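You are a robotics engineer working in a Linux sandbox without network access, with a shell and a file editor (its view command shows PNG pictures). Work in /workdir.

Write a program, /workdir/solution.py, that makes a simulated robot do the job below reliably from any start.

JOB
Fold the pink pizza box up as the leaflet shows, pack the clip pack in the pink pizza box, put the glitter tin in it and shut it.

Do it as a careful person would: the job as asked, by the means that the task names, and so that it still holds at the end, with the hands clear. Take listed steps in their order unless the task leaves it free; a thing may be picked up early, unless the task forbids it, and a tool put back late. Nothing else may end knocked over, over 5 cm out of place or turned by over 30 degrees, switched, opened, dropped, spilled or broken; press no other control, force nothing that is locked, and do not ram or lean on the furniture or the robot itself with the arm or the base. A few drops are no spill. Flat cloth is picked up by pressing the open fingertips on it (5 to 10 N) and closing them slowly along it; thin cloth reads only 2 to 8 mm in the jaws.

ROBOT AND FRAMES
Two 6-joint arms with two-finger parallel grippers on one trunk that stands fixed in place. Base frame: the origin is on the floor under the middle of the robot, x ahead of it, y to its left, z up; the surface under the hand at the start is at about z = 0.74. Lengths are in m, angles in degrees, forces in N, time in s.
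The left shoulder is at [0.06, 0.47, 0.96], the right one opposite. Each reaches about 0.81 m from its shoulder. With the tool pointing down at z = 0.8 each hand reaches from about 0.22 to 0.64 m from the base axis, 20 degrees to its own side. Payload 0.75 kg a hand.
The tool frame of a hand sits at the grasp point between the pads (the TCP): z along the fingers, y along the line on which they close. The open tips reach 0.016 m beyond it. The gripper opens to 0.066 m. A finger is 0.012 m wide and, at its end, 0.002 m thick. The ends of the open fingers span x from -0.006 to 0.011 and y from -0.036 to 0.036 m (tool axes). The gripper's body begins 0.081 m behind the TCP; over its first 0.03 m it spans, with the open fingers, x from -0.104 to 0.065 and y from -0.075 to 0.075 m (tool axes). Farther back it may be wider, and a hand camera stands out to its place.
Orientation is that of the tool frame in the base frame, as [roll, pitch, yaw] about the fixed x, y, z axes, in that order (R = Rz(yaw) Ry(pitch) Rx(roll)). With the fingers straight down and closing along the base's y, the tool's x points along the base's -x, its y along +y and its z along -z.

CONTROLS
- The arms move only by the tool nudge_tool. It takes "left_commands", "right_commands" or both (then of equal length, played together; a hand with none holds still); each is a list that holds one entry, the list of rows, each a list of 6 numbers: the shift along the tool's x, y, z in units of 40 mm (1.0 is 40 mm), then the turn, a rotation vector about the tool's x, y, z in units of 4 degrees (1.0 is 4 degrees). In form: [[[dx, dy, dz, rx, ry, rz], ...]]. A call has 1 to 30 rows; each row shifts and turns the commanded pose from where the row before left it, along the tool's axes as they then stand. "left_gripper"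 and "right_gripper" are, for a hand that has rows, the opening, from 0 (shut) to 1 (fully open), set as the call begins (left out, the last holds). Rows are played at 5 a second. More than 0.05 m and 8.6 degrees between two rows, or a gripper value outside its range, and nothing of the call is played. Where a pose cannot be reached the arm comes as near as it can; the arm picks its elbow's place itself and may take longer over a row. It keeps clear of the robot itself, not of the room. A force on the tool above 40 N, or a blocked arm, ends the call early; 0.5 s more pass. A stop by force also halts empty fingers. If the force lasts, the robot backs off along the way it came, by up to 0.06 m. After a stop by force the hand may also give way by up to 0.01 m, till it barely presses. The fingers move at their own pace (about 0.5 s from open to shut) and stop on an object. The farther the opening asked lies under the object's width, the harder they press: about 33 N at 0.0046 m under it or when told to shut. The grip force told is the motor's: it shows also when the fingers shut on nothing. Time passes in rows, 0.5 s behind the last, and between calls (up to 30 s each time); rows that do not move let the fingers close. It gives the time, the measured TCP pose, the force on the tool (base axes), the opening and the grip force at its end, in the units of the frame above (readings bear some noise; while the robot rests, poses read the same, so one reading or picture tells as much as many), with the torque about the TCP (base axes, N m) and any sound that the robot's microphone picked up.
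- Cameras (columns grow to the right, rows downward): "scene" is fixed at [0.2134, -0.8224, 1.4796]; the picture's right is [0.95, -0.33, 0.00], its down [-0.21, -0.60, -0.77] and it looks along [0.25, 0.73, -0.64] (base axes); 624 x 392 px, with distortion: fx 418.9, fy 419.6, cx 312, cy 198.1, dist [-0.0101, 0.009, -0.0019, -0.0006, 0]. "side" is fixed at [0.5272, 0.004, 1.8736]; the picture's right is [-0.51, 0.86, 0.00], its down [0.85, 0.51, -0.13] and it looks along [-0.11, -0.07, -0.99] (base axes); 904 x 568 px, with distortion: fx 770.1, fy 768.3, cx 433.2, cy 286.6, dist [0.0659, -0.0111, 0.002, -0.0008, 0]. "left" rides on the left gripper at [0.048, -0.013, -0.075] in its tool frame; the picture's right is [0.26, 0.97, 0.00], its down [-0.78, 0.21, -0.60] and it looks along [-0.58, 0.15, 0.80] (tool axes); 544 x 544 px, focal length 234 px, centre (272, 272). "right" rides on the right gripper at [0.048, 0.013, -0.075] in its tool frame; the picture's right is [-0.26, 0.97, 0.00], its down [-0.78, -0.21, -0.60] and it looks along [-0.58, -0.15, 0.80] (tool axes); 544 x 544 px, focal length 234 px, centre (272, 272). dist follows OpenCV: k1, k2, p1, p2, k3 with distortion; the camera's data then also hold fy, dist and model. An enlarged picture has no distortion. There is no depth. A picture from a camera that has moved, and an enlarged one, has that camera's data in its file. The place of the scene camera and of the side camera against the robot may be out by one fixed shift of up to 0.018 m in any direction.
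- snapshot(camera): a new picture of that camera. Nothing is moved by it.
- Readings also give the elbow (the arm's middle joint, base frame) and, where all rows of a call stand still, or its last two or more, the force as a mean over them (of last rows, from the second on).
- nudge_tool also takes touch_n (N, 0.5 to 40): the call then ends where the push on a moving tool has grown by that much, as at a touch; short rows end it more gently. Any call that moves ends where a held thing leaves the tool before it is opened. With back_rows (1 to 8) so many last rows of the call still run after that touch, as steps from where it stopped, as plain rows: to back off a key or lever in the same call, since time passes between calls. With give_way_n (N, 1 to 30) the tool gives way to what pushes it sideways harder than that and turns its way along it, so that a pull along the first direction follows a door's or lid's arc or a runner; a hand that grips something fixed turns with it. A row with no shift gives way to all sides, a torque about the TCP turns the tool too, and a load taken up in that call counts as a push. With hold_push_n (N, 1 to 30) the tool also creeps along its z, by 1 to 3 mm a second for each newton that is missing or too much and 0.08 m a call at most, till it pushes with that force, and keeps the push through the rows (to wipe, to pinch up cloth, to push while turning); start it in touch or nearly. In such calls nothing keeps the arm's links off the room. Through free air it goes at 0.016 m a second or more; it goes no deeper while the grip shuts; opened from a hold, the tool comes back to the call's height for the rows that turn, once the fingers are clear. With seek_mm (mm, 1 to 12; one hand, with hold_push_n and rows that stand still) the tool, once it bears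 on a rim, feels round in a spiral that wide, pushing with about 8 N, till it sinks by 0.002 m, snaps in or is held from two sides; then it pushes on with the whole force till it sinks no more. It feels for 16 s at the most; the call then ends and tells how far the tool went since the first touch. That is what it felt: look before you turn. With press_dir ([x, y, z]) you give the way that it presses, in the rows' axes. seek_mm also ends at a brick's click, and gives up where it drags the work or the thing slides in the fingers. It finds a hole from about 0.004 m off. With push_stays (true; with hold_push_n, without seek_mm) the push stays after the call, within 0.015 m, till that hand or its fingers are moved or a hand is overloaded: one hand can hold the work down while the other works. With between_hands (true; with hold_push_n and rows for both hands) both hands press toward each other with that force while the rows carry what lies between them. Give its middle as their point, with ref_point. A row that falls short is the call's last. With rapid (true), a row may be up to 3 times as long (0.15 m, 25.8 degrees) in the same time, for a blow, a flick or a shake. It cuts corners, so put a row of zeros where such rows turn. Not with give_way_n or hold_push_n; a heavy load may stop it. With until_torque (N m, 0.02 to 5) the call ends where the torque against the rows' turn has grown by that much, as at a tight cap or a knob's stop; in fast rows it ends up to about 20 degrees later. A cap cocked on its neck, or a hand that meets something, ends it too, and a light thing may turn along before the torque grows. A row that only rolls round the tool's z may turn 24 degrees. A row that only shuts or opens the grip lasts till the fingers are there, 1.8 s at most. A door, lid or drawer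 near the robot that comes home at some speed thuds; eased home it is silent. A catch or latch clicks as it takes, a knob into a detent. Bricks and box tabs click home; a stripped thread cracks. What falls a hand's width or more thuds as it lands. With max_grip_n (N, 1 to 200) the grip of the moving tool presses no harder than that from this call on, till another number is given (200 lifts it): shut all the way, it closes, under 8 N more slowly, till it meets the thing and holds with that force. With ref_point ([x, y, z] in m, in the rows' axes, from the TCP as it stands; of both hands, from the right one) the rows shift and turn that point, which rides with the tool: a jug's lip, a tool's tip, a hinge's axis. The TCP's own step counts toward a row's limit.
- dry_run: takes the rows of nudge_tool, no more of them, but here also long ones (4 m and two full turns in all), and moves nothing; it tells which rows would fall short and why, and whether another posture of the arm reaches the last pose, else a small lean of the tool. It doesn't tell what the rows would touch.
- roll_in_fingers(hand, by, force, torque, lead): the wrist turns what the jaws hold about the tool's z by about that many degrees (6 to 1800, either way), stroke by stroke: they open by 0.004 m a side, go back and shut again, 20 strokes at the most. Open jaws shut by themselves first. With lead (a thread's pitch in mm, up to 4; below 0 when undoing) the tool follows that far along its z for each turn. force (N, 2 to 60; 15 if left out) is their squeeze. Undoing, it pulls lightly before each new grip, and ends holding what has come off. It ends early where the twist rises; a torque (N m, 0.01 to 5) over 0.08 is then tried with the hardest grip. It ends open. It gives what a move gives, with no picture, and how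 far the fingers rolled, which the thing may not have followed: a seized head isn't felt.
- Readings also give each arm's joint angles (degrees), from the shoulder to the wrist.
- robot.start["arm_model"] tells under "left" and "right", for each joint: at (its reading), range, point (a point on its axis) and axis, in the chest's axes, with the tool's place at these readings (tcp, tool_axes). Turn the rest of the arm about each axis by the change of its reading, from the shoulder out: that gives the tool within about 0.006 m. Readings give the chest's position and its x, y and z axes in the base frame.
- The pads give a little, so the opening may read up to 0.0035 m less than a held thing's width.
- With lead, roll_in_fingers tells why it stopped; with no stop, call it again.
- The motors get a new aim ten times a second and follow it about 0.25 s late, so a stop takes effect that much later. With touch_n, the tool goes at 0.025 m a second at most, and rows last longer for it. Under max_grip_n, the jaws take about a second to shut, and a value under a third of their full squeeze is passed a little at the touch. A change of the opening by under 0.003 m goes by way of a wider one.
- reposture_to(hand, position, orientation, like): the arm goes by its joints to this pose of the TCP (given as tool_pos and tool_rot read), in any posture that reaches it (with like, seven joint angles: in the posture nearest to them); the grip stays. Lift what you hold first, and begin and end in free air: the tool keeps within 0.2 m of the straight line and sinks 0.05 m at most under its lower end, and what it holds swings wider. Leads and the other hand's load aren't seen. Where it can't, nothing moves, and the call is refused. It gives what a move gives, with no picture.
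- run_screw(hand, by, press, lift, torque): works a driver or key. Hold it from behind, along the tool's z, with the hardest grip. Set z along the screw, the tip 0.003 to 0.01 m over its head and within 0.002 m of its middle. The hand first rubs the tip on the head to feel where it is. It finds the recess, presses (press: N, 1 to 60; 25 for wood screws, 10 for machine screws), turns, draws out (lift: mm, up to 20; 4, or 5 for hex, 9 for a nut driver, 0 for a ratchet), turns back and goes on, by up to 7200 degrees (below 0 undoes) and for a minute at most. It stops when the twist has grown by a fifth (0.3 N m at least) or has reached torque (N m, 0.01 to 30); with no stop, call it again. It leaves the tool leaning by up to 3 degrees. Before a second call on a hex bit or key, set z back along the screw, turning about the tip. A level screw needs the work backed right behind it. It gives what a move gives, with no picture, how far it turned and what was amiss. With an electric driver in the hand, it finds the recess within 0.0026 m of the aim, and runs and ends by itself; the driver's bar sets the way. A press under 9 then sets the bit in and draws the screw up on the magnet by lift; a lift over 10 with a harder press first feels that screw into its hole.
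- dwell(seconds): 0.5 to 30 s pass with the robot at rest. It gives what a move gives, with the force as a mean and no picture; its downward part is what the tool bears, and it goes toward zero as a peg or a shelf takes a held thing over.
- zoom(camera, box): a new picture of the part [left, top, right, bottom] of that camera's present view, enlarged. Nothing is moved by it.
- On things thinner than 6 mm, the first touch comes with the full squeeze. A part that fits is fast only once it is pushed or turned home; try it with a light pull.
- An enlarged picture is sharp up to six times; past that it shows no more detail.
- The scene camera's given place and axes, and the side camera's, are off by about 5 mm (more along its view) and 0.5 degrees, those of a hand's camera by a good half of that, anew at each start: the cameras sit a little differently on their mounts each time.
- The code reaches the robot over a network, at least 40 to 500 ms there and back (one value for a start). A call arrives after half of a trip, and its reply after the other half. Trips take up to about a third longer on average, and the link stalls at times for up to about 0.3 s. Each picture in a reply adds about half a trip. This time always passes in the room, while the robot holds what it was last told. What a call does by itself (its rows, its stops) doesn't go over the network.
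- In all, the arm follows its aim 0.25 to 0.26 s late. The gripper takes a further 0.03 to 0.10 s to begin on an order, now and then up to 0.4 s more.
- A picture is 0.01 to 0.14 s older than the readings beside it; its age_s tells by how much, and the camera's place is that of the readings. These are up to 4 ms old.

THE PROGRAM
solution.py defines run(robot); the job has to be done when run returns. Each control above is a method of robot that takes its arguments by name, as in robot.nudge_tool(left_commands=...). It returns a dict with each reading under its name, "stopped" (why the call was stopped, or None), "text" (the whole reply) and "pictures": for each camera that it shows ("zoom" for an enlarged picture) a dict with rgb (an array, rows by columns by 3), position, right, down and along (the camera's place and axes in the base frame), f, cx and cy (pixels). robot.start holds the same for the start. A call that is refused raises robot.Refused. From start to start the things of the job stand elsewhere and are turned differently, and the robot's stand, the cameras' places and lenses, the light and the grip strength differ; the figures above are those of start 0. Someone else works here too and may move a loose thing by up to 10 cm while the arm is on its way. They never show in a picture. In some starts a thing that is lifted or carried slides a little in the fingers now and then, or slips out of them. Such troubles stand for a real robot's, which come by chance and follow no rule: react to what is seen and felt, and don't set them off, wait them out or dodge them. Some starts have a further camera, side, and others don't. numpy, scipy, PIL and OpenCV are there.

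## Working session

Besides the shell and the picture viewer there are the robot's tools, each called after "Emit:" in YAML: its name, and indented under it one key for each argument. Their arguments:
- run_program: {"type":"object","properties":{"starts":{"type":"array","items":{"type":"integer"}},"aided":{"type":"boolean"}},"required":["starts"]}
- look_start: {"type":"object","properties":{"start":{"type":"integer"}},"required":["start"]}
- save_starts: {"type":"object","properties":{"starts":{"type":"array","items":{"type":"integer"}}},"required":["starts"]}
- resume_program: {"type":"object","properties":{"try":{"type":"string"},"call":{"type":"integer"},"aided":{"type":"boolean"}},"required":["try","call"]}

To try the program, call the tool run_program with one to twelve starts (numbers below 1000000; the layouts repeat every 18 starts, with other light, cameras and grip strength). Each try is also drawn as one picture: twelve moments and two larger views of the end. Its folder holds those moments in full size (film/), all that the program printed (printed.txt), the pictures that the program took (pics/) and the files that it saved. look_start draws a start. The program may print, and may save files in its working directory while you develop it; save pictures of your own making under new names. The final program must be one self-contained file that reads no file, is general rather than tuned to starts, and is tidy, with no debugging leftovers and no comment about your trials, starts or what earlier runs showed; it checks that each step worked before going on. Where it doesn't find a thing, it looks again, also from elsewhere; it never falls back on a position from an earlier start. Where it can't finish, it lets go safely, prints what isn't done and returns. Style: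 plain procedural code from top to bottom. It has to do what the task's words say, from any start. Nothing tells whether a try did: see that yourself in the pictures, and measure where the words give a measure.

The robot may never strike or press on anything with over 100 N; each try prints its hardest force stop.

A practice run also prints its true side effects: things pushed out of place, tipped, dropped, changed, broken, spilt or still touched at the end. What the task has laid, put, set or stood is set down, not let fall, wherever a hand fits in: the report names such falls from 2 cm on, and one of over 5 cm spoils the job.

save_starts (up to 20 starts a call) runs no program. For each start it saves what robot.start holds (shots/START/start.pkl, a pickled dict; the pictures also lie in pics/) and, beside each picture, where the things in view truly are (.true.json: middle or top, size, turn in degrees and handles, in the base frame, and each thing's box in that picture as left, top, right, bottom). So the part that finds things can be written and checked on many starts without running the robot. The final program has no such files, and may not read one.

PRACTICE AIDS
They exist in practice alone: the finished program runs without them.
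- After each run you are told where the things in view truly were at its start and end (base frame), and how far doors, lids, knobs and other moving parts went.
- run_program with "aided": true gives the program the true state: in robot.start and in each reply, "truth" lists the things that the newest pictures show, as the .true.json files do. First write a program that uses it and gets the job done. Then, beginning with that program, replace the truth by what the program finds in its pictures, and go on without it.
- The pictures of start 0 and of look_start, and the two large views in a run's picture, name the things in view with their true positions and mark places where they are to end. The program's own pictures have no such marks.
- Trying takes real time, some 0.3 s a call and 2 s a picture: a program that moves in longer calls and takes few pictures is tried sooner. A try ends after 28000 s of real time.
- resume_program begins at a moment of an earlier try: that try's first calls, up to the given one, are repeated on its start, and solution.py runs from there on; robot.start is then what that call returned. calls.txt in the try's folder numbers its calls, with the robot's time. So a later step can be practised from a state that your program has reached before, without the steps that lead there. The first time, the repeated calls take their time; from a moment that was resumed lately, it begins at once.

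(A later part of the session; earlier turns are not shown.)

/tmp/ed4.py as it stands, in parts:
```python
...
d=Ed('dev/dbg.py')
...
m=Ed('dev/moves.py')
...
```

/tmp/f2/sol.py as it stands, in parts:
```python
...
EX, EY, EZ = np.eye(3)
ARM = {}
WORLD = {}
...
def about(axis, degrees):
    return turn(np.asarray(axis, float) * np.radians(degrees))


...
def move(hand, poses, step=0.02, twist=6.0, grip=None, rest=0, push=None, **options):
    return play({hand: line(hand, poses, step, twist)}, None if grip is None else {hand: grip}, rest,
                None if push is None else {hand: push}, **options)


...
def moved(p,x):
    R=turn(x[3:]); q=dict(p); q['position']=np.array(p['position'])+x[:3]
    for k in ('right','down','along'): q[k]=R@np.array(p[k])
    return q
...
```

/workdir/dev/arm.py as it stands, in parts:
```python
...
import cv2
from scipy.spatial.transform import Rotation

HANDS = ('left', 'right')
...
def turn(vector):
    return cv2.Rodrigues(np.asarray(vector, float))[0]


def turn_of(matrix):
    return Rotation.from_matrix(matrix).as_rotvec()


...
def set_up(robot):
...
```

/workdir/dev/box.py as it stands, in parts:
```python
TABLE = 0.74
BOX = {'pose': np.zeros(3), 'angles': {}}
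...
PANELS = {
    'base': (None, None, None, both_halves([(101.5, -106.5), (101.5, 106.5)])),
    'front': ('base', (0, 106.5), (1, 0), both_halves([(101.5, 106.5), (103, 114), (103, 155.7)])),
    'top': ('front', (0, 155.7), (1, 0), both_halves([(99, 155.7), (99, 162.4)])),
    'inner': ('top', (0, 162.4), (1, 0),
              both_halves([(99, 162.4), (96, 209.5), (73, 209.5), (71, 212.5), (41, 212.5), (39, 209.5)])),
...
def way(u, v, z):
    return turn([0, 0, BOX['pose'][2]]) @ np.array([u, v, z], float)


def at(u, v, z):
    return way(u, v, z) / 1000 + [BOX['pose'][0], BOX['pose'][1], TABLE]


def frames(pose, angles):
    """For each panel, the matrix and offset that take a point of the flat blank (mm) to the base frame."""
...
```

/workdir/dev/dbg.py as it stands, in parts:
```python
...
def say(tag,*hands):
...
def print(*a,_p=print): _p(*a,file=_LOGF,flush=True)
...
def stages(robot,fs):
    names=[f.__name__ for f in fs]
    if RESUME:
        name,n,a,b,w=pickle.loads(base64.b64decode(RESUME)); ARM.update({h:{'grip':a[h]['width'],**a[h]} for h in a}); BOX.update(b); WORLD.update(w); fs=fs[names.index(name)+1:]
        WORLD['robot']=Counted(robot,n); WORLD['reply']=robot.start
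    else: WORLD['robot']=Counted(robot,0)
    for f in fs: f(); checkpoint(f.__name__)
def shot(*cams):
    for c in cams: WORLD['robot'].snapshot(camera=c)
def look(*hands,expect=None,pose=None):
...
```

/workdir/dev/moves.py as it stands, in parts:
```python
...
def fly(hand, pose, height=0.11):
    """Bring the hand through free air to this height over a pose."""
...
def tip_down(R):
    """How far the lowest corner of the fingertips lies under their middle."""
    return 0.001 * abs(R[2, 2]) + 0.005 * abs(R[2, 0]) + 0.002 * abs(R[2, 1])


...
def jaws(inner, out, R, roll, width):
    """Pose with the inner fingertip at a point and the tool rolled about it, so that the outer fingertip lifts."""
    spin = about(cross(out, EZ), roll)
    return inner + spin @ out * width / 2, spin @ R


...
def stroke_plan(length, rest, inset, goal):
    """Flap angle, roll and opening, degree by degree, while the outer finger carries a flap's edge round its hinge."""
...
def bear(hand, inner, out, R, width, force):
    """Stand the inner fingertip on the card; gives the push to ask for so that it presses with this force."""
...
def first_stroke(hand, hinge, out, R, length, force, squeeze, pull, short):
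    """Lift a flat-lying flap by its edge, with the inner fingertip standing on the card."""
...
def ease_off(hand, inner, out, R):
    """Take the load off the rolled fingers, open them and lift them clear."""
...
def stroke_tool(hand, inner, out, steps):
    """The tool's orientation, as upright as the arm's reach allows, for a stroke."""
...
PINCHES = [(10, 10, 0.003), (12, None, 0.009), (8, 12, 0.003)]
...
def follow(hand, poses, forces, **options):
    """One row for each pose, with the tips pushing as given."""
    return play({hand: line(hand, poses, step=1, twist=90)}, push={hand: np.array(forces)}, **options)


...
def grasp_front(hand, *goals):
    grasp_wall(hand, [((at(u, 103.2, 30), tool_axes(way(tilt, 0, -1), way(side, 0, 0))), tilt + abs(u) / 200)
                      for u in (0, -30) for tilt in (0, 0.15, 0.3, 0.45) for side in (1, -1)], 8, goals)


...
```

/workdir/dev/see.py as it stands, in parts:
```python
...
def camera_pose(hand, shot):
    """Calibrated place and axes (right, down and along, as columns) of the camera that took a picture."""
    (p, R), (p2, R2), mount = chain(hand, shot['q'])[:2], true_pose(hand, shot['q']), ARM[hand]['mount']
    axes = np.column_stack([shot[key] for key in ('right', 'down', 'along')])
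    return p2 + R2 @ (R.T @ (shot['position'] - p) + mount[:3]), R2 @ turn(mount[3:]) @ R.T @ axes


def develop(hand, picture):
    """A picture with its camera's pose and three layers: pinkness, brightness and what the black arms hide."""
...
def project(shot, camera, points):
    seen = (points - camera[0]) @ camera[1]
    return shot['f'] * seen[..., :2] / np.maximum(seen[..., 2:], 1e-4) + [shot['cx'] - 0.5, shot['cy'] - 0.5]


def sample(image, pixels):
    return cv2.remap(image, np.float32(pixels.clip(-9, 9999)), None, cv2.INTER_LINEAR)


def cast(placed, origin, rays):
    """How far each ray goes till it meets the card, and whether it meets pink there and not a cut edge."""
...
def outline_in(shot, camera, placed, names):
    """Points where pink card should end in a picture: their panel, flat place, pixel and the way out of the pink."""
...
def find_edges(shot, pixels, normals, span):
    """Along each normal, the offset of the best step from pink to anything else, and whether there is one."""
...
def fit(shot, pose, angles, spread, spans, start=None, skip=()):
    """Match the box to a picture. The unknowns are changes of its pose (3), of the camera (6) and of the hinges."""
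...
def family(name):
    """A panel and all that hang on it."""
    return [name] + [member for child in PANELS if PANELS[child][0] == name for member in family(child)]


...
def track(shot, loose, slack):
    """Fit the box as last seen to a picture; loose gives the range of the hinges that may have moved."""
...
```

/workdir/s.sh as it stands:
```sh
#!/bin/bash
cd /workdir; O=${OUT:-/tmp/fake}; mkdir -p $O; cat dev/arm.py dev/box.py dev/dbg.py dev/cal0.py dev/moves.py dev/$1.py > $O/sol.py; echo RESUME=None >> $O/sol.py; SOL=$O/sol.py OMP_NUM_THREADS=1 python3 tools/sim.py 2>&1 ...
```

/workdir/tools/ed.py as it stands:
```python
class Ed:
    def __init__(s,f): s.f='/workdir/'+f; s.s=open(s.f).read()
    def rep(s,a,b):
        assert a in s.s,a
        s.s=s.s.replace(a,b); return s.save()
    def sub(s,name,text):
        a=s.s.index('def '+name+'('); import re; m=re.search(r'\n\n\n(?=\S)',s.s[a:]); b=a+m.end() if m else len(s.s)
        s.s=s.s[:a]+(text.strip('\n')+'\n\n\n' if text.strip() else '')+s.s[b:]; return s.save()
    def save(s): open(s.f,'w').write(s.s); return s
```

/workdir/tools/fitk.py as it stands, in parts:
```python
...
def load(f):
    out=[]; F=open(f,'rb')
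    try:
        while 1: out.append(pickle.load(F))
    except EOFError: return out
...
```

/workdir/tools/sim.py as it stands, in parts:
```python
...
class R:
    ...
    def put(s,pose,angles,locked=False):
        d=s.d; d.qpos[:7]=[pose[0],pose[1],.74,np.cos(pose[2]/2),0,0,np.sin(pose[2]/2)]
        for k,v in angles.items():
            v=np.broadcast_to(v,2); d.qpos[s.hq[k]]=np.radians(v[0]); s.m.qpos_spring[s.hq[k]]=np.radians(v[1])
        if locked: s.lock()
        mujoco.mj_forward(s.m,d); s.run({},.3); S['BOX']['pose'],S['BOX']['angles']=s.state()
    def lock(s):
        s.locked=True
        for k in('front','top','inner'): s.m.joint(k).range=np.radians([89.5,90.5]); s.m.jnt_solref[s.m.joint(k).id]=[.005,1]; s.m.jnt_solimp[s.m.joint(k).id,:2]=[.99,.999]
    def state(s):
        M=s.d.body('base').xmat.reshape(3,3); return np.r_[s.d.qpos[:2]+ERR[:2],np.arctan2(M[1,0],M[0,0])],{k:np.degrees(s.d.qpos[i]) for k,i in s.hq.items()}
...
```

```bash
cd /workdir && cat > dev/s7.py <<'E'
import os
VAR=0
FR={k:(90,44) for k in('front','top','inner')}; FR.update({'far':(90,84),'near':(90,84),'far front ear':(90,84),'near front ear':(90,84)})
def place():
    WORLD['robot'].r.put([.365,-.10,0],{**FR,'far back ear':87,'near back ear':87},True)
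    grasp_front('left',[.365,-.10,0])
def wing():
    for spot in (-270,-220):
      for pinch in PINCHES[:3]:
        WORLD['robot'].r.put([.365,-.10,0],{**FR,'far back ear':87,'near back ear':87},True); look()
        out=way(1,0,0); steps=stroke_plan(.0415,0,.009,38); R=stroke_tool('right',at(97,spot,3)-out*.009,out,steps); fly('right',(at(97,spot,0),R),.06)
        inner=first_stroke('right',at(97,spot,0),out,R,.0415,28,*pinch); say('first %s %s'%(spot,pinch),'right'); ease_off('right',inner,out,R)
def run(robot): stages(robot,[begin,place,wing])
E
(OUT=/tmp/f1 MUF=.4 timeout 500 ./s.sh s7 > /tmp/o1 &  OUT=/tmp/f2 MUF=.3 timeout 500 ./s.sh s7 > /tmp/o2; wait); cut -c1-150 /tmp/o1 /tmp/o2; sed -n 6,9p tools/sim.py
```

```text
CP begin 2
grasp   t11 l -1,105,25 e-1,2,-5 F3,-4,4 w8.4 far=90 fbe=87 ffe=90 front=89 inner=90 near=90 nbe=87 nfe=90 top=90 B365,-98,-0
CP place 7
caught  t20 r 113,-270,2 e-0,-0,-1 F24,3,23 w50.8  B364,-98,-0
first -270 (10, 10, 0.003) t22 r 108,-271,15 e-0,-1,-3 F21,4,20 w38.8 fw=35 B362,-97,-1
caught  t33 r 118,-271,3 e4,-1,-1 F16,4,20 w38.3 fw=15 B364,-97,-0
first -270 (12, None, 0.009) t36 r 111,-270,14 e2,-0,-3 F16,5,16 w36.4 fw=52 B363,-96,-0
caught  t46 r 111,-270,2 e-2,-0,-1 F23,3,24 w50.3 fw=23 B364,-96,-0
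first -270 (8, 12, 0.003) t48 r 101,-269,14 e-6,1,-4 F8,1,32 w37.6 fw=78 B364,-96,-0
caught  t59 r 111,-220,2 e-2,-0,-1 F22,5,24 w50.2 fw=37 B364,-95,-0
first -220 (10, 10, 0.003) t61 r 102,-219,14 e-6,1,-4 F7,3,29 w37.7 fw=77 B364,-95,-0
caught  t72 r 107,-220,2 e-7,-0,-1 F5,3,29 w33.2 fw=44 B364,-94,-0
first -220 (12, None, 0.009) t74 r 106,-219,13 e-4,1,-4 F5,5,22 w32.1 fw=76 B364,-94,-0
caught  t85 r 111,-220,2 e-2,-0,-1 F23,5,24 w50.3 fw=37 B365,-94,-0
first -220 (8, 12, 0.003) t87 r 101,-219,14 e-7,1,-4 F8,3,30 w37.6 fw=79 B365,-94,-0
CP wing 62
 sim t=90 calls=62 real 52s {}
 end front=89 top=91 inner=90 far=90 ffe=90 fbe=87 fw=37 near=90 nfe=90 nbe=87
CP begin 2
grasp   t11 l -1,105,25 e-1,2,-5 F3,-4,4 w8.4 far=90 fbe=87 ffe=90 front=89 inner=90 near=90 nbe=87 nfe=90 top=90 B365,-98,-0
CP place 7
caught  t20 r 112,-270,2 e-0,-0,-1 F24,3,23 w50.7  B364,-98,-0
first -270 (10, 10, 0.003) t22 r 106,-271,14 e-1,-1,-4 F19,3,20 w37.0 fw=6.3 B362,-97,-1
caught  t33 r 117,-270,3 e3,-0,-1 F17,4,21 w38.5 fw=13 B364,-97,-0
first -270 (12, None, 0.009) t36 r 111,-270,14 e2,0,-3 F15,4,16 w36.8 fw=50 B363,-96,-0
caught  t46 r 111,-270,2 e-2,-0,-1 F23,3,24 w50.3 fw=22 B364,-96,-0
first -270 (8, 12, 0.003) t48 r 101,-269,14 e-6,1,-4 F8,1,32 w37.6 fw=75 B364,-96,-0
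caught  t59 r 111,-220,2 e-1,-0,-1 F22,5,24 w50.0 fw=36 B364,-95,-0
first -220 (10, 10, 0.003) t61 r 102,-219,14 e-6,1,-4 F8,3,29 w37.7 fw=74 B364,-95,-0
caught  t72 r 108,-220,2 e-7,-0,-1 F5,3,29 w33.2 fw=43 B364,-94,-0
first -220 (12, None, 0.009) t74 r 106,-220,13 e-3,0,-4 F5,5,22 w32.1 fw=75 B364,-94,-0
caught  t85 r 111,-220,2 e-2,-0,-1 F23,4,24 w50.3 fw=36 B364,-94,-0
first -220 (8, 12, 0.003) t87 r 101,-219,14 e-7,1,-4 F8,3,30 w37.6 fw=76 B364,-94,-0
CP wing 62
 sim t=90 calls=62 real 51s {}
 end front=89 top=91 inner=90 far=90 ffe=90 fbe=87 fw=36 near=90 nfe=90 nbe=87
E_=lambda k,d:float(os.environ.get(k,d))
F=lambda v:' '.join('%.6g'%x for x in np.ravel(v))
ERR=np.array([E_('DU',0),E_('DV',0),E_('DZ',0)])/1000; S['TABLE']+=ERR[2]; S['E_']=E_
HANDS=S['HANDS']; PAN=S['PANELS']; K=S['STIFFNESS']
```

```bash
cd /workdir && sed -n 53,62p tools/sim.py; sed -n 72,89p tools/sim.py
```

```text
    def put(s,pose,angles,locked=False):
        d=s.d; d.qpos[:7]=[pose[0],pose[1],.74,np.cos(pose[2]/2),0,0,np.sin(pose[2]/2)]
        for k,v in angles.items():
            v=np.broadcast_to(v,2); d.qpos[s.hq[k]]=np.radians(v[0]); s.m.qpos_spring[s.hq[k]]=np.radians(v[1])
        if locked: s.lock()
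        mujoco.mj_forward(s.m,d); s.run({},.3); S['BOX']['pose'],S['BOX']['angles']=s.state()
    def lock(s):
        s.locked=True
        for k in('front','top','inner'): s.m.joint(k).range=np.radians([89.5,90.5]); s.m.jnt_solref[s.m.joint(k).id]=[.005,1]; s.m.jnt_solimp[s.m.joint(k).id,:2]=[.99,.999]
    def state(s):
    def run(s,paths,T,dt=.2):
        m,d=s.m,s.d; P={h:np.array([q+s.sag(h,q)-S['ARM'][h]['at'] for q in p]) for h,p in paths.items()}
        for k in range(int(T/.01)):
            t=k*.01
            for i,h in enumerate(HANDS):
                if h in P:
                    x=np.clip((t-.17)/dt,0,len(P[h])-1-1e-9); j=int(x); d.ctrl[7*i:7*i+6]=P[h][j]+(P[h][j+1]-P[h][j])*(x-j)
                if t>.07: d.ctrl[7*i+6]+=np.clip(s.grip[h]-d.ctrl[7*i+6],-1,1).clip(*(np.array([-1,1])*(.00066 if m.actuator_forcerange[7*i+6,1]>65 else .00033)))
            mujoco.mj_step(m,d,5); a=d.qpos[s.ha]; r=m.qpos_spring[s.ha]; s.top=np.maximum(s.top,np.maximum(r,.58*(a-.244))); m.qpos_spring[s.ha]=np.minimum(np.maximum(np.maximum(r,.58*(a-.244)),np.minimum(s.top,a-.35)),a+E_('REV',.3))
            r=m.qpos_spring[s.ha]; m.jnt_stiffness[s.hj]=s.k0*.244/np.maximum(.244,np.abs(a-r) if E_('SAT',0) else np.maximum(np.abs(a-r),.244+r*.42/.58))
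            if k%10==0:
                f=np.zeros(6)
                for i in range(d.ncon):
                    g=[m.geom(x).name or m.body(m.geom_bodyid[x]).name for x in d.contact[i].geom]
                    if any('body' in x for x in g) or all(x[:4] in('left','righ') for x in g): s.hits.setdefault(' x '.join(g),round(d.time))
                a=s.state()[1]
                if not s.locked and max(abs(a['front']-90),abs(a['front']+a['top']+a['inner']-270))<3.5: s.lock(); s.hits['click']=round(d.time)
                if k%20==0: s.film.append((d.time,d.qpos.copy()))
```

```bash
cd /workdir && python3 - <<'E'
s=open('tools/sim.py').read()
s=s.replace("        if locked: s.lock()\n","        if locked: s.lock()\n        s.top=np.maximum(0,s.m.qpos_spring[s.ha]); d.qvel[:]=0\n")
open('tools/sim.py','w').write(s)
E
mkdir -p /tmp/old && cp -r dev /tmp/old/ && cat > dev/s7.py <<'E'
import os,itertools
VAR=0
FR={k:(90,44) for k in('front','top','inner')}; FR.update({'far':(90,84),'near':(90,84),'far front ear':(90,84),'near front ear':(90,84),'far back ear':87,'near back ear':87,'far wing':0,'near wing':0})
S_=int(os.environ.get('SGN',1)); P0=[.365 if S_>0 else .41,-.10,0]; NM='far wing' if S_>0 else 'near wing'
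def place():
    WORLD['robot'].r.put(P0,FR,True)
    grasp_front('left',P0)
def fs(hand, hinge, out, R, length, force, squeeze, pull, short, inset):
    inner, width = hinge - out * inset + EZ * (0.003 + tip_down(R)), inset + length
    press = bear(hand, inner, out, R, min(0.066, width + 0.009), force)
    inner, width = inner + out * 0.002, width - 0.002
    follow(hand, [jaws(inner, out, R, roll, width) for roll in (-2, -2, -4.2, -4.2, -2.4, -2.4)],
               [-EZ * press - out * pull * part for part in (0, 0, 0, 0.4, 0.8, 1)], grip={hand: width - 0.001})
    F=ARM[hand]['force']
    follow(hand, [jaws(inner, out, R, roll, width - 0.002) for roll in np.linspace(0, 33, 7)[1:]], [-EZ * press - out * pull], grip={hand: length - short}, max_grip_n=squeeze)
    return inner,F
def wing():
    r=WORLD['robot'].r
    for spot,force,inset,G,pull in itertools.product((-220,),(28,),(.012,.018),(6,9,13),(0,4,10)):
        r.put(P0,FR,True); look()
        out=way(S_,0,0); steps=stroke_plan(.0415,0,.009,38); R=stroke_tool('right',at(97*S_,spot,3)-out*.009,out,steps); fly('right',(at(97*S_,spot,0),R),.03)
        inner,F=fs('right',at(97*S_,spot,0),out,R,.0415,force,G,pull,.003,inset); 
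        print(spot,force,inset,G,pull,'rest %.0f now %.0f w%.1f'%(np.degrees(r.m.qpos_spring[r.hq[NM]]),r.state()[1][NM],ARM['right']['width']*1e3),F,ARM['right']['force'])
        move('right',[jaws(inner+EZ*.03,out,R,10,.06)],grip=.066,push=np.zeros((1,3)),step=.04,twist=8,max_grip_n=200)
def run(robot): stages(robot,[begin,place,wing])
E
(OUT=/tmp/f1 MUF=.3 timeout 560 ./s.sh s7 > /tmp/o1 &  OUT=/tmp/f2 MUF=.3 SGN=-1 timeout 560 ./s.sh s7 > /tmp/o2; wait); cut -c1-150 /tmp/o1 /tmp/o2
```

```text
CP begin 2
grasp   t11 l -1,105,25 e-1,2,-5 F3,-4,4 w8.4 far=90 fbe=87 ffe=90 front=89 inner=90 near=90 nbe=87 nfe=90 top=90 B365,-98,-0
CP place 7
-220 28 0.012 6 0 rest 13 now 36 w39.0 [15.5  5.2 22.5] [18.8  7.1 13.4]
-220 28 0.012 6 4 rest 15 now 39 w41.8 [18.8  5.  22.8] [18.2  6.  17.3]
-220 28 0.012 6 10 rest 16 now 42 w44.9 [23.6  4.8 23.1] [17.8  4.6 23.1]
-220 28 0.012 9 0 rest 13 now 36 w38.9 [15.4  5.3 22.5] [18.5  7.1 13.5]
-220 28 0.012 9 4 rest 11 now 33 w38.8 [18.7  5.1 22.8] [19.3  6.2 15.8]
-220 28 0.012 9 10 rest 13 now 36 w39.2 [23.6  4.8 23.1] [20.9  5.2 19. ]
-220 28 0.012 13 0 rest 12 now 35 w38.9 [15.4  5.3 22.5] [18.2  7.  13.6]
-220 28 0.012 13 4 rest 12 now 34 w38.8 [18.8  5.1 22.7] [19.2  6.2 15.8]
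-220 28 0.012 13 10 rest 11 now 34 w38.9 [23.6  4.8 23. ] [20.2  5.  19.5]
-220 28 0.018 6 0 rest 15 now 33 w38.8 [15.6  5.4 22.4] [15.4  5.8 14.1]
-220 28 0.018 6 4 rest 18 now 44 w47.4 [18.9  5.3 22.7] [18.5  6.4 16.8]
-220 28 0.018 6 10 rest 19 now 46 w49.5 [23.   4.8 23.1] [17.   4.5 23. ]
-220 28 0.018 9 0 rest 7 now 7 w37.4 [15.4  5.5 22.6] [16.1  6.2 12.9]
-220 28 0.018 9 4 rest 7 now 7 w37.3 [18.6  5.3 22.9] [16.8  5.6 15.3]
-220 28 0.018 9 10 rest 12 now 33 w38.7 [23.2  4.9 23.1] [19.2  4.5 18.5]
-220 28 0.018 13 0 rest 11 now 33 w38.8 [15.4  5.5 22.6] [17.6  6.3 12.3]
-220 28 0.018 13 4 rest 0 now 1 w37.3 [18.7  5.3 22.9] [17.   5.8 15.2]
-220 28 0.018 13 10 rest 2 now 3 w37.1 [23.2  4.9 23.1] [18.1  4.6 18.8]
CP wing 115
 sim t=191 calls=115 real 115s {}
 end front=89 top=90 inner=90 far=90 ffe=90 fbe=87 fw=2 near=90 nfe=90 nbe=87
CP begin 2
grasp   t11 l -1,105,24 e-1,2,-6 F5,-6,4 w8.4 far=90 fbe=87 ffe=90 front=89 inner=90 near=90 nbe=87 nfe=90 top=90 B410,-98,-0
CP place 7
-220 28 0.012 6 0 rest 13 now 36 w39.1 [-8.6 -4.4 24.1] [-15.5  -4.7  24.1]
-220 28 0.012 6 4 rest 12 now 35 w39.0 [-12.1  -4.4  23.5] [-18.1  -4.7  23.3]
-220 28 0.012 6 10 rest 16 now 15 w37.8 [-14.6  -4.1  20.2] [-14.1  -3.3  18.8]
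-220 28 0.012 9 0 rest 13 now 36 w39.1 [-8.5 -4.4 24.2] [-16.7  -5.2  24.6]
-220 28 0.012 9 4 rest 13 now 36 w39.1 [-12.1  -4.5  23.5] [-18.3  -4.9  23.6]
-220 28 0.012 9 10 rest 11 now 32 w39.1 [-14.3  -4.2  20.2] [-18.2  -4.5  20.8]
-220 28 0.012 13 0 rest 13 now 36 w39.1 [-8.5 -4.5 24.2] [-15.5  -5.   24.2]
-220 28 0.012 13 4 rest 13 now 36 w39.1 [-12.1  -4.6  23.6] [-18.1  -4.9  23.4]
-220 28 0.012 13 10 rest 12 now 34 w39.1 [-14.1  -4.1  20. ] [-18.1  -4.2  20.7]
-220 28 0.018 6 0 rest 13 now 37 w39.1 [-8.  -4.6 23.7] [-17.   -5.   21.9]
-220 28 0.018 6 4 rest 14 now 14 w37.8 [-11.4  -4.6  22.7] [-15.3  -4.2  18.1]
-220 28 0.018 6 10 rest 15 now 14 w38.0 [-14.2  -4.1  20. ] [-14.5  -3.7  15.2]
-220 28 0.018 9 0 rest 13 now 37 w39.1 [-8.  -4.7 23.7] [-16.8  -4.9  21.6]
-220 28 0.018 9 4 rest 4 now 4 w37.8 [-11.3  -4.6  22.7] [-15.6  -4.3  18.3]
-220 28 0.018 9 10 rest 0 now 0 w37.9 [-13.9  -4.   19.7] [-15.   -4.   15.5]
-220 28 0.018 13 0 rest 13 now 37 w39.1 [-8.  -4.7 23.7] [-17.1  -5.1  21.8]
-220 28 0.018 13 4 rest 0 now 1 w37.8 [-11.4  -4.6  22.7] [-15.7  -4.3  18.3]
-220 28 0.018 13 10 rest 12 now 34 w39.2 [-14.4  -4.2  20.3] [-17.1  -3.9  17.5]
CP wing 115
 sim t=186 calls=115 real 115s {}
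 end front=89 top=90 inner=91 far=90 ffe=90 fbe=87 near=90 nfe=90 nbe=87 nw=12
```

```bash
cd /workdir && for s in 0 1 2 5 6 15 17; do echo "== $s"; grep ' off \[' runs/034_start$s/log.txt | sed 's/foot.*chi/chi/' | cut -c1-130; grep -h '^hold' runs/034_start$s/log.txt | awk '{printf "%s %s %s %s | ",$3,$4,$5,$6}'; echo; done; grep -h "stopped in row" runs/034_start2/calls.txt | head -3; python3 - <<'E'
import pickle,numpy as np
for s in range(18):
    st=pickle.load(open(f'/workdir/shots/{s}/start.pkl','rb')); print(s,np.round(st['left_tool_pos'],2),np.round(st['right_tool_pos'],2),end=' ; ' if s%2==0 else '\n')
print(st.keys())
E
```

```text
== 0
left off [-1.3 -0.1 -0.1  3.4 -0.2  1.2] mount [ 0.1  3.  -1.6] [ 0.2  0.1 -0.1] chi 0.63
right off [-0.2 -0.6  0.7  1.  -2.2 -2.5] mount [-0.8  1.3  2.3] [ 0.1 -0.3 -0.1] chi 0.60
l 3,185,8 e3,-0,1 F-1,8,24 | l 4,185,8 e4,0,1 F-2,4,24 | l 1,184,8 e1,-1,1 F-0,2,27 | r 2,-44,9 e2,1,2 F-1,-0,19 | l 2,114,5 e2,-1,1 F-7,9,13 | 
== 1
left off [ 0.5  0.4 -0.1 -2.6  0.1 -1.4] mount [-2.8 -0.5 -0.5] [-0.   0.1  0. ] chi 0.61
right off [-0.3  0.2 -0.1  1.   0.6 -0.2] mount [-2.3  1.  -1.2] [-0.1 -0.1 -0. ] chi 0.55
l 1,184,6 e1,-1,-0 F-2,4,24 | l -0,184,6 e-0,-1,-0 F-3,8,23 | l 0,184,6 e0,-1,-1 F1,-1,22 | r 1,-45,6 e1,-0,-1 F1,1,18 | 
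== 2
left off [-0.7 -0.2  0.1  1.7  0.4  1. ] mount [1.1 1.9 0.3] [ 0.2 -0.  -0. ] chi 0.47
right off [ 0.2  0.3 -0.3 -0.7  0.8  1. ] mount [ 2.8  1.1 -4.1] [ 0.1 -0.2  0. ] chi 0.55
l -0,184,7 e-0,-1,0 F-2,2,23 | l 1,186,7 e1,1,0 F-2,3,25 | r 2,-45,6 e2,0,-0 F-1,-1,21 | l 1,115,5 e1,0,1 F-4,5,13 | 
== 5
left off [ 0.3  0.2 -0.4 -0.7 -1.4 -3.5] mount [-0.8  2.2  1.9] [ 0.1 -0.   0.1] chi 0.55
right off [-1.  -0.1  0.5  2.3 -1.1  3.9] mount [-2.5  3.   0.4] [-0.1 -0.2  0.1] chi 0.63
l 2,186,7 e2,1,1 F-2,3,25 | l 1,187,7 e1,2,0 F-2,3,24 | r 1,-45,5 e1,-0,-1 F2,0,19 | l 0,116,5 e0,1,1 F-8,8,16 | 
== 6
left off [-1.   0.2 -0.2  2.1  1.4  0.1] mount [-0.6  2.9  1.3] [-0.1 -0.1 -0. ] chi 0.62
right off [-0.9 -0.5  0.1  3.1  0.   1.2] mount [-2.9 -0.4 -0.9] [0.1 0.  0. ] chi 0.55
l 49,186,5 e-1,1,-1 F-0,-1,22 | l -0,185,4 e-0,0,-2 F2,-2,23 | r 2,-45,8 e2,-0,1 F-1,-3,23 | l -0,116,2 e-0,1,-1 F-6,8,12 | 
== 15
left off [-0.2  0.3 -0.2  0.4 -0.7  0.8] mount [ 0.3  1.2 -0.5] [-0.2  0.2 -0. ] chi 0.72
right off [-0.2 -0.1  0.4  0.  -2.8 -3.3] mount [-1.9  2.7  0.3] [-0.2 -0.1 -0.1] chi 0.77
l 1,184,6 e1,-1,-0 F3,-3,22 | l -1,184,6 e-1,-1,-1 F0,0,23 | r 2,-44,8 e2,1,1 F-1,-4,23 | l -0,115,5 e-0,-0,1 F-6,8,12 | 
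== 17
left off [-0.7 -0.  -0.1  1.3  1.6  1.8] mount [ 2.2 -1.4 -2.2] [ 0.1  0.  -0. ] chi 0.43
right off [-0.1 -0.2  0.3  0.1 -0.7 -1.2] mount [ 4.5  3.1 -1.2] [ 0.  -0.2 -0. ] chi 0.58
l 1,185,6 e1,0,-0 F1,-2,20 | l 1,184,7 e1,-1,0 F-4,4,24 | r 0,-45,7 e0,0,0 F-3,-3,20 | l 1,115,5 e1,-0,1 F-7,8,13 | 
0 [0.35 0.23 1.01] [ 0.33 -0.11  1.02] ; 1 [0.37 0.27 1.03] [ 0.34 -0.1   0.98]
2 [0.37 0.2  1.02] [ 0.33 -0.11  0.99] ; 3 [0.33 0.72 1.06] [ 0.37 -0.19  1.03]
4 [0.34 0.09 1.04] [ 0.41 -0.24  0.97] ; 5 [0.32 0.16 1.07] [ 0.28 -0.08  1.07]
6 [0.41 0.32 1.02] [ 0.29 -0.01  1.07] ; 7 [0.28 0.09 1.06] [ 0.38 -0.17  0.98]
8 [0.35 0.22 1.07] [ 0.28 -0.05  0.95] ; 9 [0.38 0.18 0.99] [ 0.37 -0.19  0.98]
10 [0.37 0.27 1.07] [ 0.28 -0.05  1.06] ; 11 [0.31 0.17 1.04] [ 0.41 -0.22  0.97]
12 [0.31 0.17 1.06] [ 0.37 -0.2   1.03] ; 13 [0.38 0.17 0.98] [ 0.27 -0.09  1.07]
14 [0.36 0.2  1.  ] [ 0.34 -0.1   0.98] ; 15 [0.38 0.29 1.06] [ 0.35 -0.04  1.02]
16 [0.38 0.29 0.99] [ 0.35 -0.05  1.01] ; 17 [0.36 0.22 1.03] [ 0.35 -0.07  0.97]
dict_keys(['stopped', 'text', 'time', 'left_tool_pos', 'left_tool_rot', 'left_force', 'left_ft_torque', 'left_gripper_width', 'left_grip_force', 'left_joint angles', 'left_elbow', 'right_tool_pos', 'right_tool_rot', 'right_force', 'right_ft_torque', 'right_gripper_width', 'right_grip_force', 'right_joint angles', 'right_elbow', 'chest position', 'chest axes', 'pictures', 'arm_model'])
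```

```bash
cd /workdir && cat > /tmp/g.py <<'E'
import sys; sys.argv=['x']; exec(open('/workdir/tools/trk.py').read().split("if __name__")[0])
ims=[]
for s,n in ((2,447),(5,459),(0,450),(17,460)):
    kw,pics,truth,A,B=pickle.load(open(W+f'runs/034_start{s}/snap{n}.pkl','rb')); ARM.update(A); shot=develop('left',pics['left']); row=[]
    for name in ('clip pack','glitter tin'):
        t=[x for x in truth if x['name']==name][0]; R=about(EZ,t['yaw']); g=np.stack(np.meshgrid(np.arange(-40,40,.25),np.arange(-65,65,.25),[0]),-1)[:,:,0]/1000
        im=sample(shot['rgb'],project(shot,shot['camera'],g@R.T+[*t['centre'][:2],.763])); row.append(im[...,::-1])
        if name[0]=='c': print([im[int((y+65)*4),int((x+40)*4)].tolist() for x,y in((20,0),(8,16),(8,-16),(8,-38),(8,38))])
    ims+=row
cv2.imwrite(W+'view/a.png',np.hstack(ims[:6]))
E
python3 /tmp/g.py
```

```text
[[212, 235, 224], [239, 246, 239], [160, 134, 208], [211, 234, 222], [228, 126, 161]]
[[200, 211, 208], [226, 222, 220], [152, 118, 194], [194, 206, 200], [213, 110, 145]]
[[241, 246, 234], [248, 249, 243], [195, 156, 222], [237, 242, 230], [241, 148, 173]]
[[255, 254, 254], [255, 255, 255], [203, 166, 253], [242, 247, 245], [248, 163, 199]]
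```

View /workdir/view/a.png

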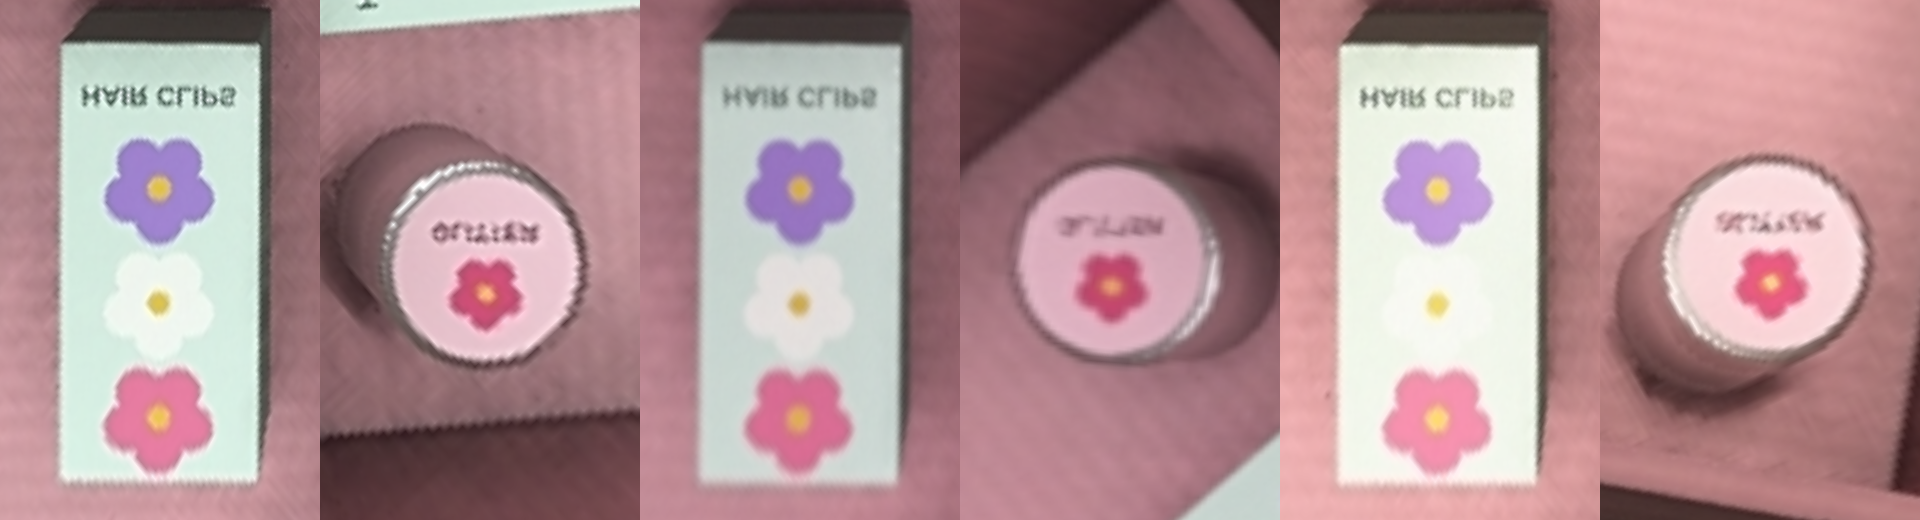

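```bash
cd /workdir && PYTHONPATH=tools python3 - <<'E'
from ed import Ed
e=Ed('dev/see.py')
e.sub('scan','''def best_guess(shot, seen, guesses):
    """Of several settings of some hinges, the one at which what hangs on them matches the picture best."""
    names, scores = sorted({member for name in guesses[0] for member in family(name)}), []
    for guess in guesses:
        placed = frames(seen['pose'], {**seen['angles'], **guess})
        offsets, found = find_edges(shot, *outline_in(shot, seen['camera'], placed, names)[2:], 4)
        scores.append(np.sum(found / (1 + (offsets / 2) ** 2) - 0.3))
    return guesses[int(np.argmax(scores))]
''')
e.sub('track','''def track(shot, groups, slack):
    """Fit the box as last seen to a picture; each group holds guesses for hinges that may have moved."""
    angles, loose = dict(BOX['angles']), [name for guesses in groups for name in guesses[0]]
    spread = np.r_[slack, slack, 4 * slack, [0.0007] * 3, [0.003] * 3,
                   [8 if name in loose else 2 if abs(angles.get(name, 0)) > 3 else 0.4 for name in list(PANELS)[1:]]]
    wide, skip = 8 + 1500 * slack, [member for name in loose for member in family(name)]
    best = None
    for spans in ((wide, wide / 2, 5), (5, 3), (2 * wide, wide, wide / 2, 5)):
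        seen = fit(shot, BOX['pose'], angles, spread, spans, skip=skip if best is None or len(spans) == 2 else ())
        for guesses in groups:
            for name, angle in best_guess(shot, seen, guesses).items():
                angles[name] = seen['angles'][name] = angle
                seen['x'][8 + list(PANELS).index(name)] = 0
        seen = fit(shot, BOX['pose'], angles, spread, (8, 5, 3, 3), start=seen['x'])
        seen['share'] = seen['matched'].sum() / (seen['expected'].sum() + 5)
        if best is None or seen['share'] > best['share']:
            best = seen
        if best['share'] > 0.85:
            break
    return best


def plane(xs, ys, height):
    return np.stack(np.meshgrid(xs, ys, [TABLE + height]), -1)[:, :, 0]


def search(shots):
    """Coarse pose of the box anywhere on the table: where its shape covers the pink best."""
    xs, ys, reach = np.arange(-0.4, 1.25, 0.006), np.arange(-1.1, 0.9, 0.006), np.arange(-75, 76) * 0.006
    votes = 0
    for shot in shots:
        pink, light, clear = np.moveaxis(sample(shot['layers'], project(shot, shot['camera'], plane(xs, ys, 0))), 2, 0)
        votes = votes + np.clip(pink / (light + 1) * 20 - 1.5, -1, 1) * clear / len(shots)
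    pose, origin = BOX['pose'], shots[0]['camera'][0]
    for _ in range(2):
        rays = (plane(reach, reach, 0).reshape(-1, 3) @ turn([0, 0, pose[2]]).T + [pose[0], pose[1], 0]) - origin
        shape = np.float32(np.isfinite(cast(frames(pose, BOX['angles']), origin, rays)[0])).reshape(len(reach), -1)
        shape = 2 * shape - cv2.dilate(shape, np.ones((11, 11)))
        found = []
        for yaw in range(-90, 91, 3):
            turned = cv2.warpAffine(shape, cv2.getRotationMatrix2D((75, 75), -yaw, 1), shape.shape)
            _, score, _, (i, j) = cv2.minMaxLoc(cv2.matchTemplate(votes, turned, cv2.TM_CCORR))
            found.append((score, xs[i + 75], ys[j + 75], np.radians(yaw)))
        pose = np.array(max(found)[1:])
    return pose


def calibrate(shots):
    """Fit each arm's joint offsets, its camera's mount and the blank's pose to pictures of the flat blank."""
    spread, measured = np.r_[[1e-6] * 3, [0.02] * 3, [0.1] * 3, [1e-3] * 14], []
    for shot in shots:
        shot['camera'] = camera_pose(shot['hand'], shot)
        seen = fit(shot, BOX['pose'], {}, spread, (45, 30, 20, 12, 8, 5, 3, 3))
        if seen['matched'].sum() > max(60, 0.7 * seen['expected'].sum()):
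            noise = seen['covariance'][3:9, 3:9] * 0.05 + np.diag([0.0004] * 3 + [0.001] * 3) ** 2
            measured.append((shot, seen['camera'], np.linalg.inv(np.linalg.cholesky(noise))))
    prior = np.r_[np.tile(np.repeat([0.03, 0.003, 0.005, 0.002, 0.003], [6, 3, 3, 3, 3]), 2), 0.05, 0.05, 0.1]

    def misfit(x):
        for hand, part in zip(HANDS, np.split(x[:36] * prior[:36], 2)):
            ARM[hand].update(offset=part[:6], mount=part[6:12], foot=part[12:])
        shift, spin, errors = np.r_[x[36:38] * prior[36:38], 0], turn([0, 0, x[38] * prior[38]]), [x]
        for shot, (position, axes), weight in measured:
            p, R = camera_pose(shot['hand'], shot)
            errors.append(weight @ np.r_[p - at(0, 0, 0) - shift - spin @ (position - at(0, 0, 0)), turn_of(R @ (spin @ axes).T)])
        return np.hstack(errors)

    x = least_squares(misfit, np.zeros(39), loss='soft_l1', f_scale=2).x
    errors = np.sqrt(np.mean(misfit(x)[39:].reshape(-1, 6) ** 2, 1))
    BOX['pose'] = BOX['pose'] + x[36:] * prior[36:]
    print('cal', errors, BOX['pose'] * [1000, 1000, 57.3])
    return min(sum(error < 2 and shot['hand'] == hand for error, (shot, _, _) in zip(errors, measured)) for hand in HANDS)


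# Half the size of its top (mm), and its print as discs: place along the thing, radius and colour.
GOODS = {'clip pack': ((55, 25), [(0, 70, (205, 222, 212)), (-17.5, 12.5, (155, 125, 200)), (11, 12.5, (230, 232, 228)),
                                  (39.5, 12.5, (220, 118, 152))]),
         'glitter tin': ((26, 26), [(0, 25, (225, 180, 200)), (7, 8.5, (205, 70, 120))])}


def tints(rgb):
    return np.float32(rgb) @ np.float32([[0, 1, 0], [0.9, -1.5, 0.6], [-1, 0, 1]]).T


def drawing(name, yaw, pitch):
    """What a thing's top looks like from above, and the part of the drawing that it and its rim fill."""
    (length, width), discs = GOODS[name]
    reach = np.arange(-(length + 10) // pitch, (length + 10) // pitch + 1) * pitch
    along, across = np.moveaxis((np.stack(np.meshgrid(reach, reach, [0]), -1)[:, :, 0] @ about(EZ, yaw))[..., :2], 2, 0)
    image = np.full(along.shape + (3,), 95.0)
    for place, radius, colour in discs:
        inside = np.minimum(radius - np.hypot(along - place, across), np.minimum(length - np.abs(along), width - np.abs(across)))
        image += np.clip(inside / pitch / 1.5 + 0.5, 0, 1)[..., None] * (colour - image)
    rim = (np.abs(along) < length + 3) & (np.abs(across) < width + 3) & (np.hypot(along, across) < discs[0][1] + 3)
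    return tints(image), np.float32(rim)


def find_good(shot, name, centre, radius):
    """The middle and the heading of a thing that lies within this radius of a point, or None."""
    yaws = np.arange(0, 360, 8 if name == 'clip pack' else 30)
    for pitch in (3, 1):
        reach = np.arange(-radius - 0.07, radius + 0.07, pitch / 1000)
        pixels = project(shot, shot['camera'], plane(centre[0] + reach, centre[1] + reach, 0.0235))
        top, found = tints(sample(shot['rgb'], pixels)), []
        for yaw in yaws:
            image, rim = drawing(name, yaw, pitch)
            image = (image - np.average(image, (0, 1), np.dstack([rim] * 3))) * rim[..., None]
            sums, squares = (cv2.filter2D(layer, -1, rim) for layer in (top, (top ** 2).sum(2)))
            match = sum(cv2.filter2D(top[..., k], -1, image[..., k]) for k in range(3))
            power = np.abs(squares - (sums ** 2).sum(2) / rim.sum()) + 300 * rim.sum()
            _, score, _, (i, j) = cv2.minMaxLoc(match / np.sqrt(power * (image ** 2).sum()))
            found.append((score, centre[0] + reach[i], centre[1] + reach[j], yaw))
        score, *centre, yaw = max(found)
        radius, yaws = 0.006, yaw + (yaws[1] - yaws[0]) * np.linspace(-1, 1, 11)
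    WORLD['score'] = score
    return (np.r_[centre, TABLE], yaw) if score > 0.6 else None
''')
E
sed -i 's/^from scipy.spatial.transform import Rotation/from scipy.optimize import least_squares\nfrom scipy.spatial.transform import Rotation/' dev/arm.py
cat > tools/tg.py <<'E'
import sys,json; sys.argv=['x']; exec(open('/workdir/tools/trk.py').read().split("if __name__")[0])
def test(tag,shot,truth):
    o=tag
    for name in GOODS:
        t=[x for x in truth if x['name']==name]; t0=time.time(); r=find_good(shot,name,(.42,.13),.3); o+=' | %s s%.2f'%(name[:4],WORLD['score'])
        if r and t: o+=' e%.0f,%.0f'%tuple((r[0][:2]-t[0]['centre'][:2])*1000)+(' y%.0f'%((r[1]-t[0]['yaw']-90+180)%360-180) if name[0]=='c' else '')
        elif t: o+=' MISS %s'%project(shot,shot['camera'],np.array(t[0]['centre'])).round()
        elif r: o+=' FALSE'
    return o
out=[]
for s in sorted(map(int,os.listdir(W+'shots'))):
    class R: start=pickle.load(open(W+f'shots/{s}/start.pkl','rb'))
    set_up(R); out.append(test(str(s),develop('left',R.start['pictures']['left']),json.load(open(W+f'shots/{s}/pics/000_left.true.json'))['things']))
for d in sorted(glob.glob(W+'runs/034*')):
    for f in [f for f in sorted(glob.glob(d+'/snap*.pkl')) if pickle.load(open(f,'rb'))[0]['camera']=='left'][-4:-2]:
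        kw,pics,truth,A,B=pickle.load(open(f,'rb')); ARM.update(A); out.append(test(d[-2:]+f[-7:-4],develop('left',pics['left']),truth))
for i in range(0,len(out),2): print('   ||   '.join(out[i:i+2]))
E
time python3 tools/tg.py
```

```text
0 | clip s0.78 e19,8 y-3 | glit s0.79 e15,13   ||   1 | clip s0.60 e-9,-14 y3 | glit s0.78 e-14,-10
2 | clip s0.87 e10,4 y-2 | glit s0.74 e13,7   ||   3 | clip s0.32 MISS [-51. 192.] | glit s0.19 MISS [-43. 247.]
4 | clip s0.85 e-2,15 y3 | glit s0.83 e5,12   ||   5 | clip s0.86 e-12,16 y3 | glit s0.66 e-16,22
6 | clip s0.87 e11,4 y-1 | glit s0.76 e9,1   ||   7 | clip s0.87 e-21,-11 y0 | glit s0.80 e-22,-13
8 | clip s0.86 e-7,11 y4 | glit s0.76 e-5,4   ||   9 | clip s0.76 e20,-22 y-5 | glit s0.82 e17,-10
10 | clip s0.88 e0,6 y0 | glit s0.73 e1,6   ||   11 | clip s0.89 e11,-25 y-1 | glit s0.81 e10,-22
12 | clip s0.83 e-5,12 y2 | glit s0.79 e-2,9   ||   13 | clip s0.87 e15,23 y-1 | glit s0.74 e15,26
14 | clip s0.87 e-2,13 y5 | glit s0.77 e-5,24   ||   15 | clip s0.87 e-2,5 y-1 | glit s0.77 e-1,0
16 | clip s0.76 e-6,0 y-5 | glit s0.79 e0,6   ||   17 | clip s0.87 e16,-6 y-3 | glit s0.79 e13,-2
100 | clip s0.72 e-4,1 y-1 | glit s0.54 MISS [241.   1.]   ||   101 | clip s0.89 e6,-29 y-1 | glit s0.80 e5,-26
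102 | clip s0.33 MISS [-26. 210.] | glit s0.22 MISS [-127.  144.]   ||   103 | clip s0.86 e13,18 y0 | glit s0.73 e14,18
104 | clip s0.85 e-3,17 y5 | glit s0.71 e-5,29   ||   105 | clip s0.44 MISS [220.  45.] | glit s0.74 e-3,-3
106 | clip s0.57 MISS [195. 196.] | glit s0.76 e-2,9   ||   107 | clip s0.85 e6,1 y-3 | glit s0.51 MISS [290. -32.]
108 | clip s0.81 e9,7 y-3 | glit s0.70 e4,14   ||   109 | clip s0.82 e-10,-6 y3 | glit s0.76 e-15,-3
110 | clip s0.88 e10,7 y-2 | glit s0.76 e13,9   ||   111 | clip s0.31 MISS [-92. 203.] | glit s0.31 MISS [-77. 262.]
112 | clip s0.82 e3,13 y3 | glit s0.80 e7,9   ||   113 | clip s0.85 e-3,9 y5 | glit s0.73 e-10,15
114 | clip s0.42 MISS [255.   6.] | glit s0.76 e4,7   ||   115 | clip s0.88 e-20,-6 y0 | glit s0.78 e-22,-6
116 | clip s0.84 e-2,20 y4 | glit s0.80 e0,13   ||   117 | clip s0.69 e18,-27 y-5 | glit s0.77 e15,-16
121 | clip s0.82 e21,26 y0 | glit s0.76 e20,29   ||   139 | clip s0.82 e21,21 y0 | glit s0.76 e21,23
t0433 | clip s0.34 MISS [1130. -172.] | glit s0.30 MISS [ 1724. -1149.]   ||   t0450 | clip s0.82 e1,-1 y0 | glit s0.74 e0,0
t1212 | clip s0.37 MISS [636. -68.] | glit s0.33 MISS [899. -45.]   ||   t1233 | clip s0.30 MISS [ 936. -319.] | glit s0.33 MISS [1432. -329.]
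15401 | clip s0.34 MISS [1529. -932.] | glit s0.36 MISS [906. -50.]   ||   15418 | clip s0.38 MISS [ 2298. -1318.] | glit s0.75 e0,-1
17443 | clip s0.34 MISS [1076. -245.] | glit s0.34 MISS [1199. -966.]   ||   17460 | clip s0.82 e1,0 y-0 | glit s0.71 e-1,-1
t2430 | clip s0.36 MISS [ 770. -245.] | glit s0.33 MISS [ 491077. -546330.]   ||   t2447 | clip s0.84 e0,0 y-0 | glit s0.73 e0,0
t5442 | clip s0.19 MISS [646.   9.] | glit s0.29 MISS [703. 124.]   ||   t5459 | clip s0.85 e0,0 y-0 | glit s0.76 e0,0
t6462 | clip s0.37 MISS [ 537025. -527318.] | glit s0.32 MISS [ 874. -137.]   ||   t6479 | clip s0.80 e1,1 y-0 | glit s0.71 e0,1
real	4m41.962s
user	4m39.330s
sys	0m1.184s
```

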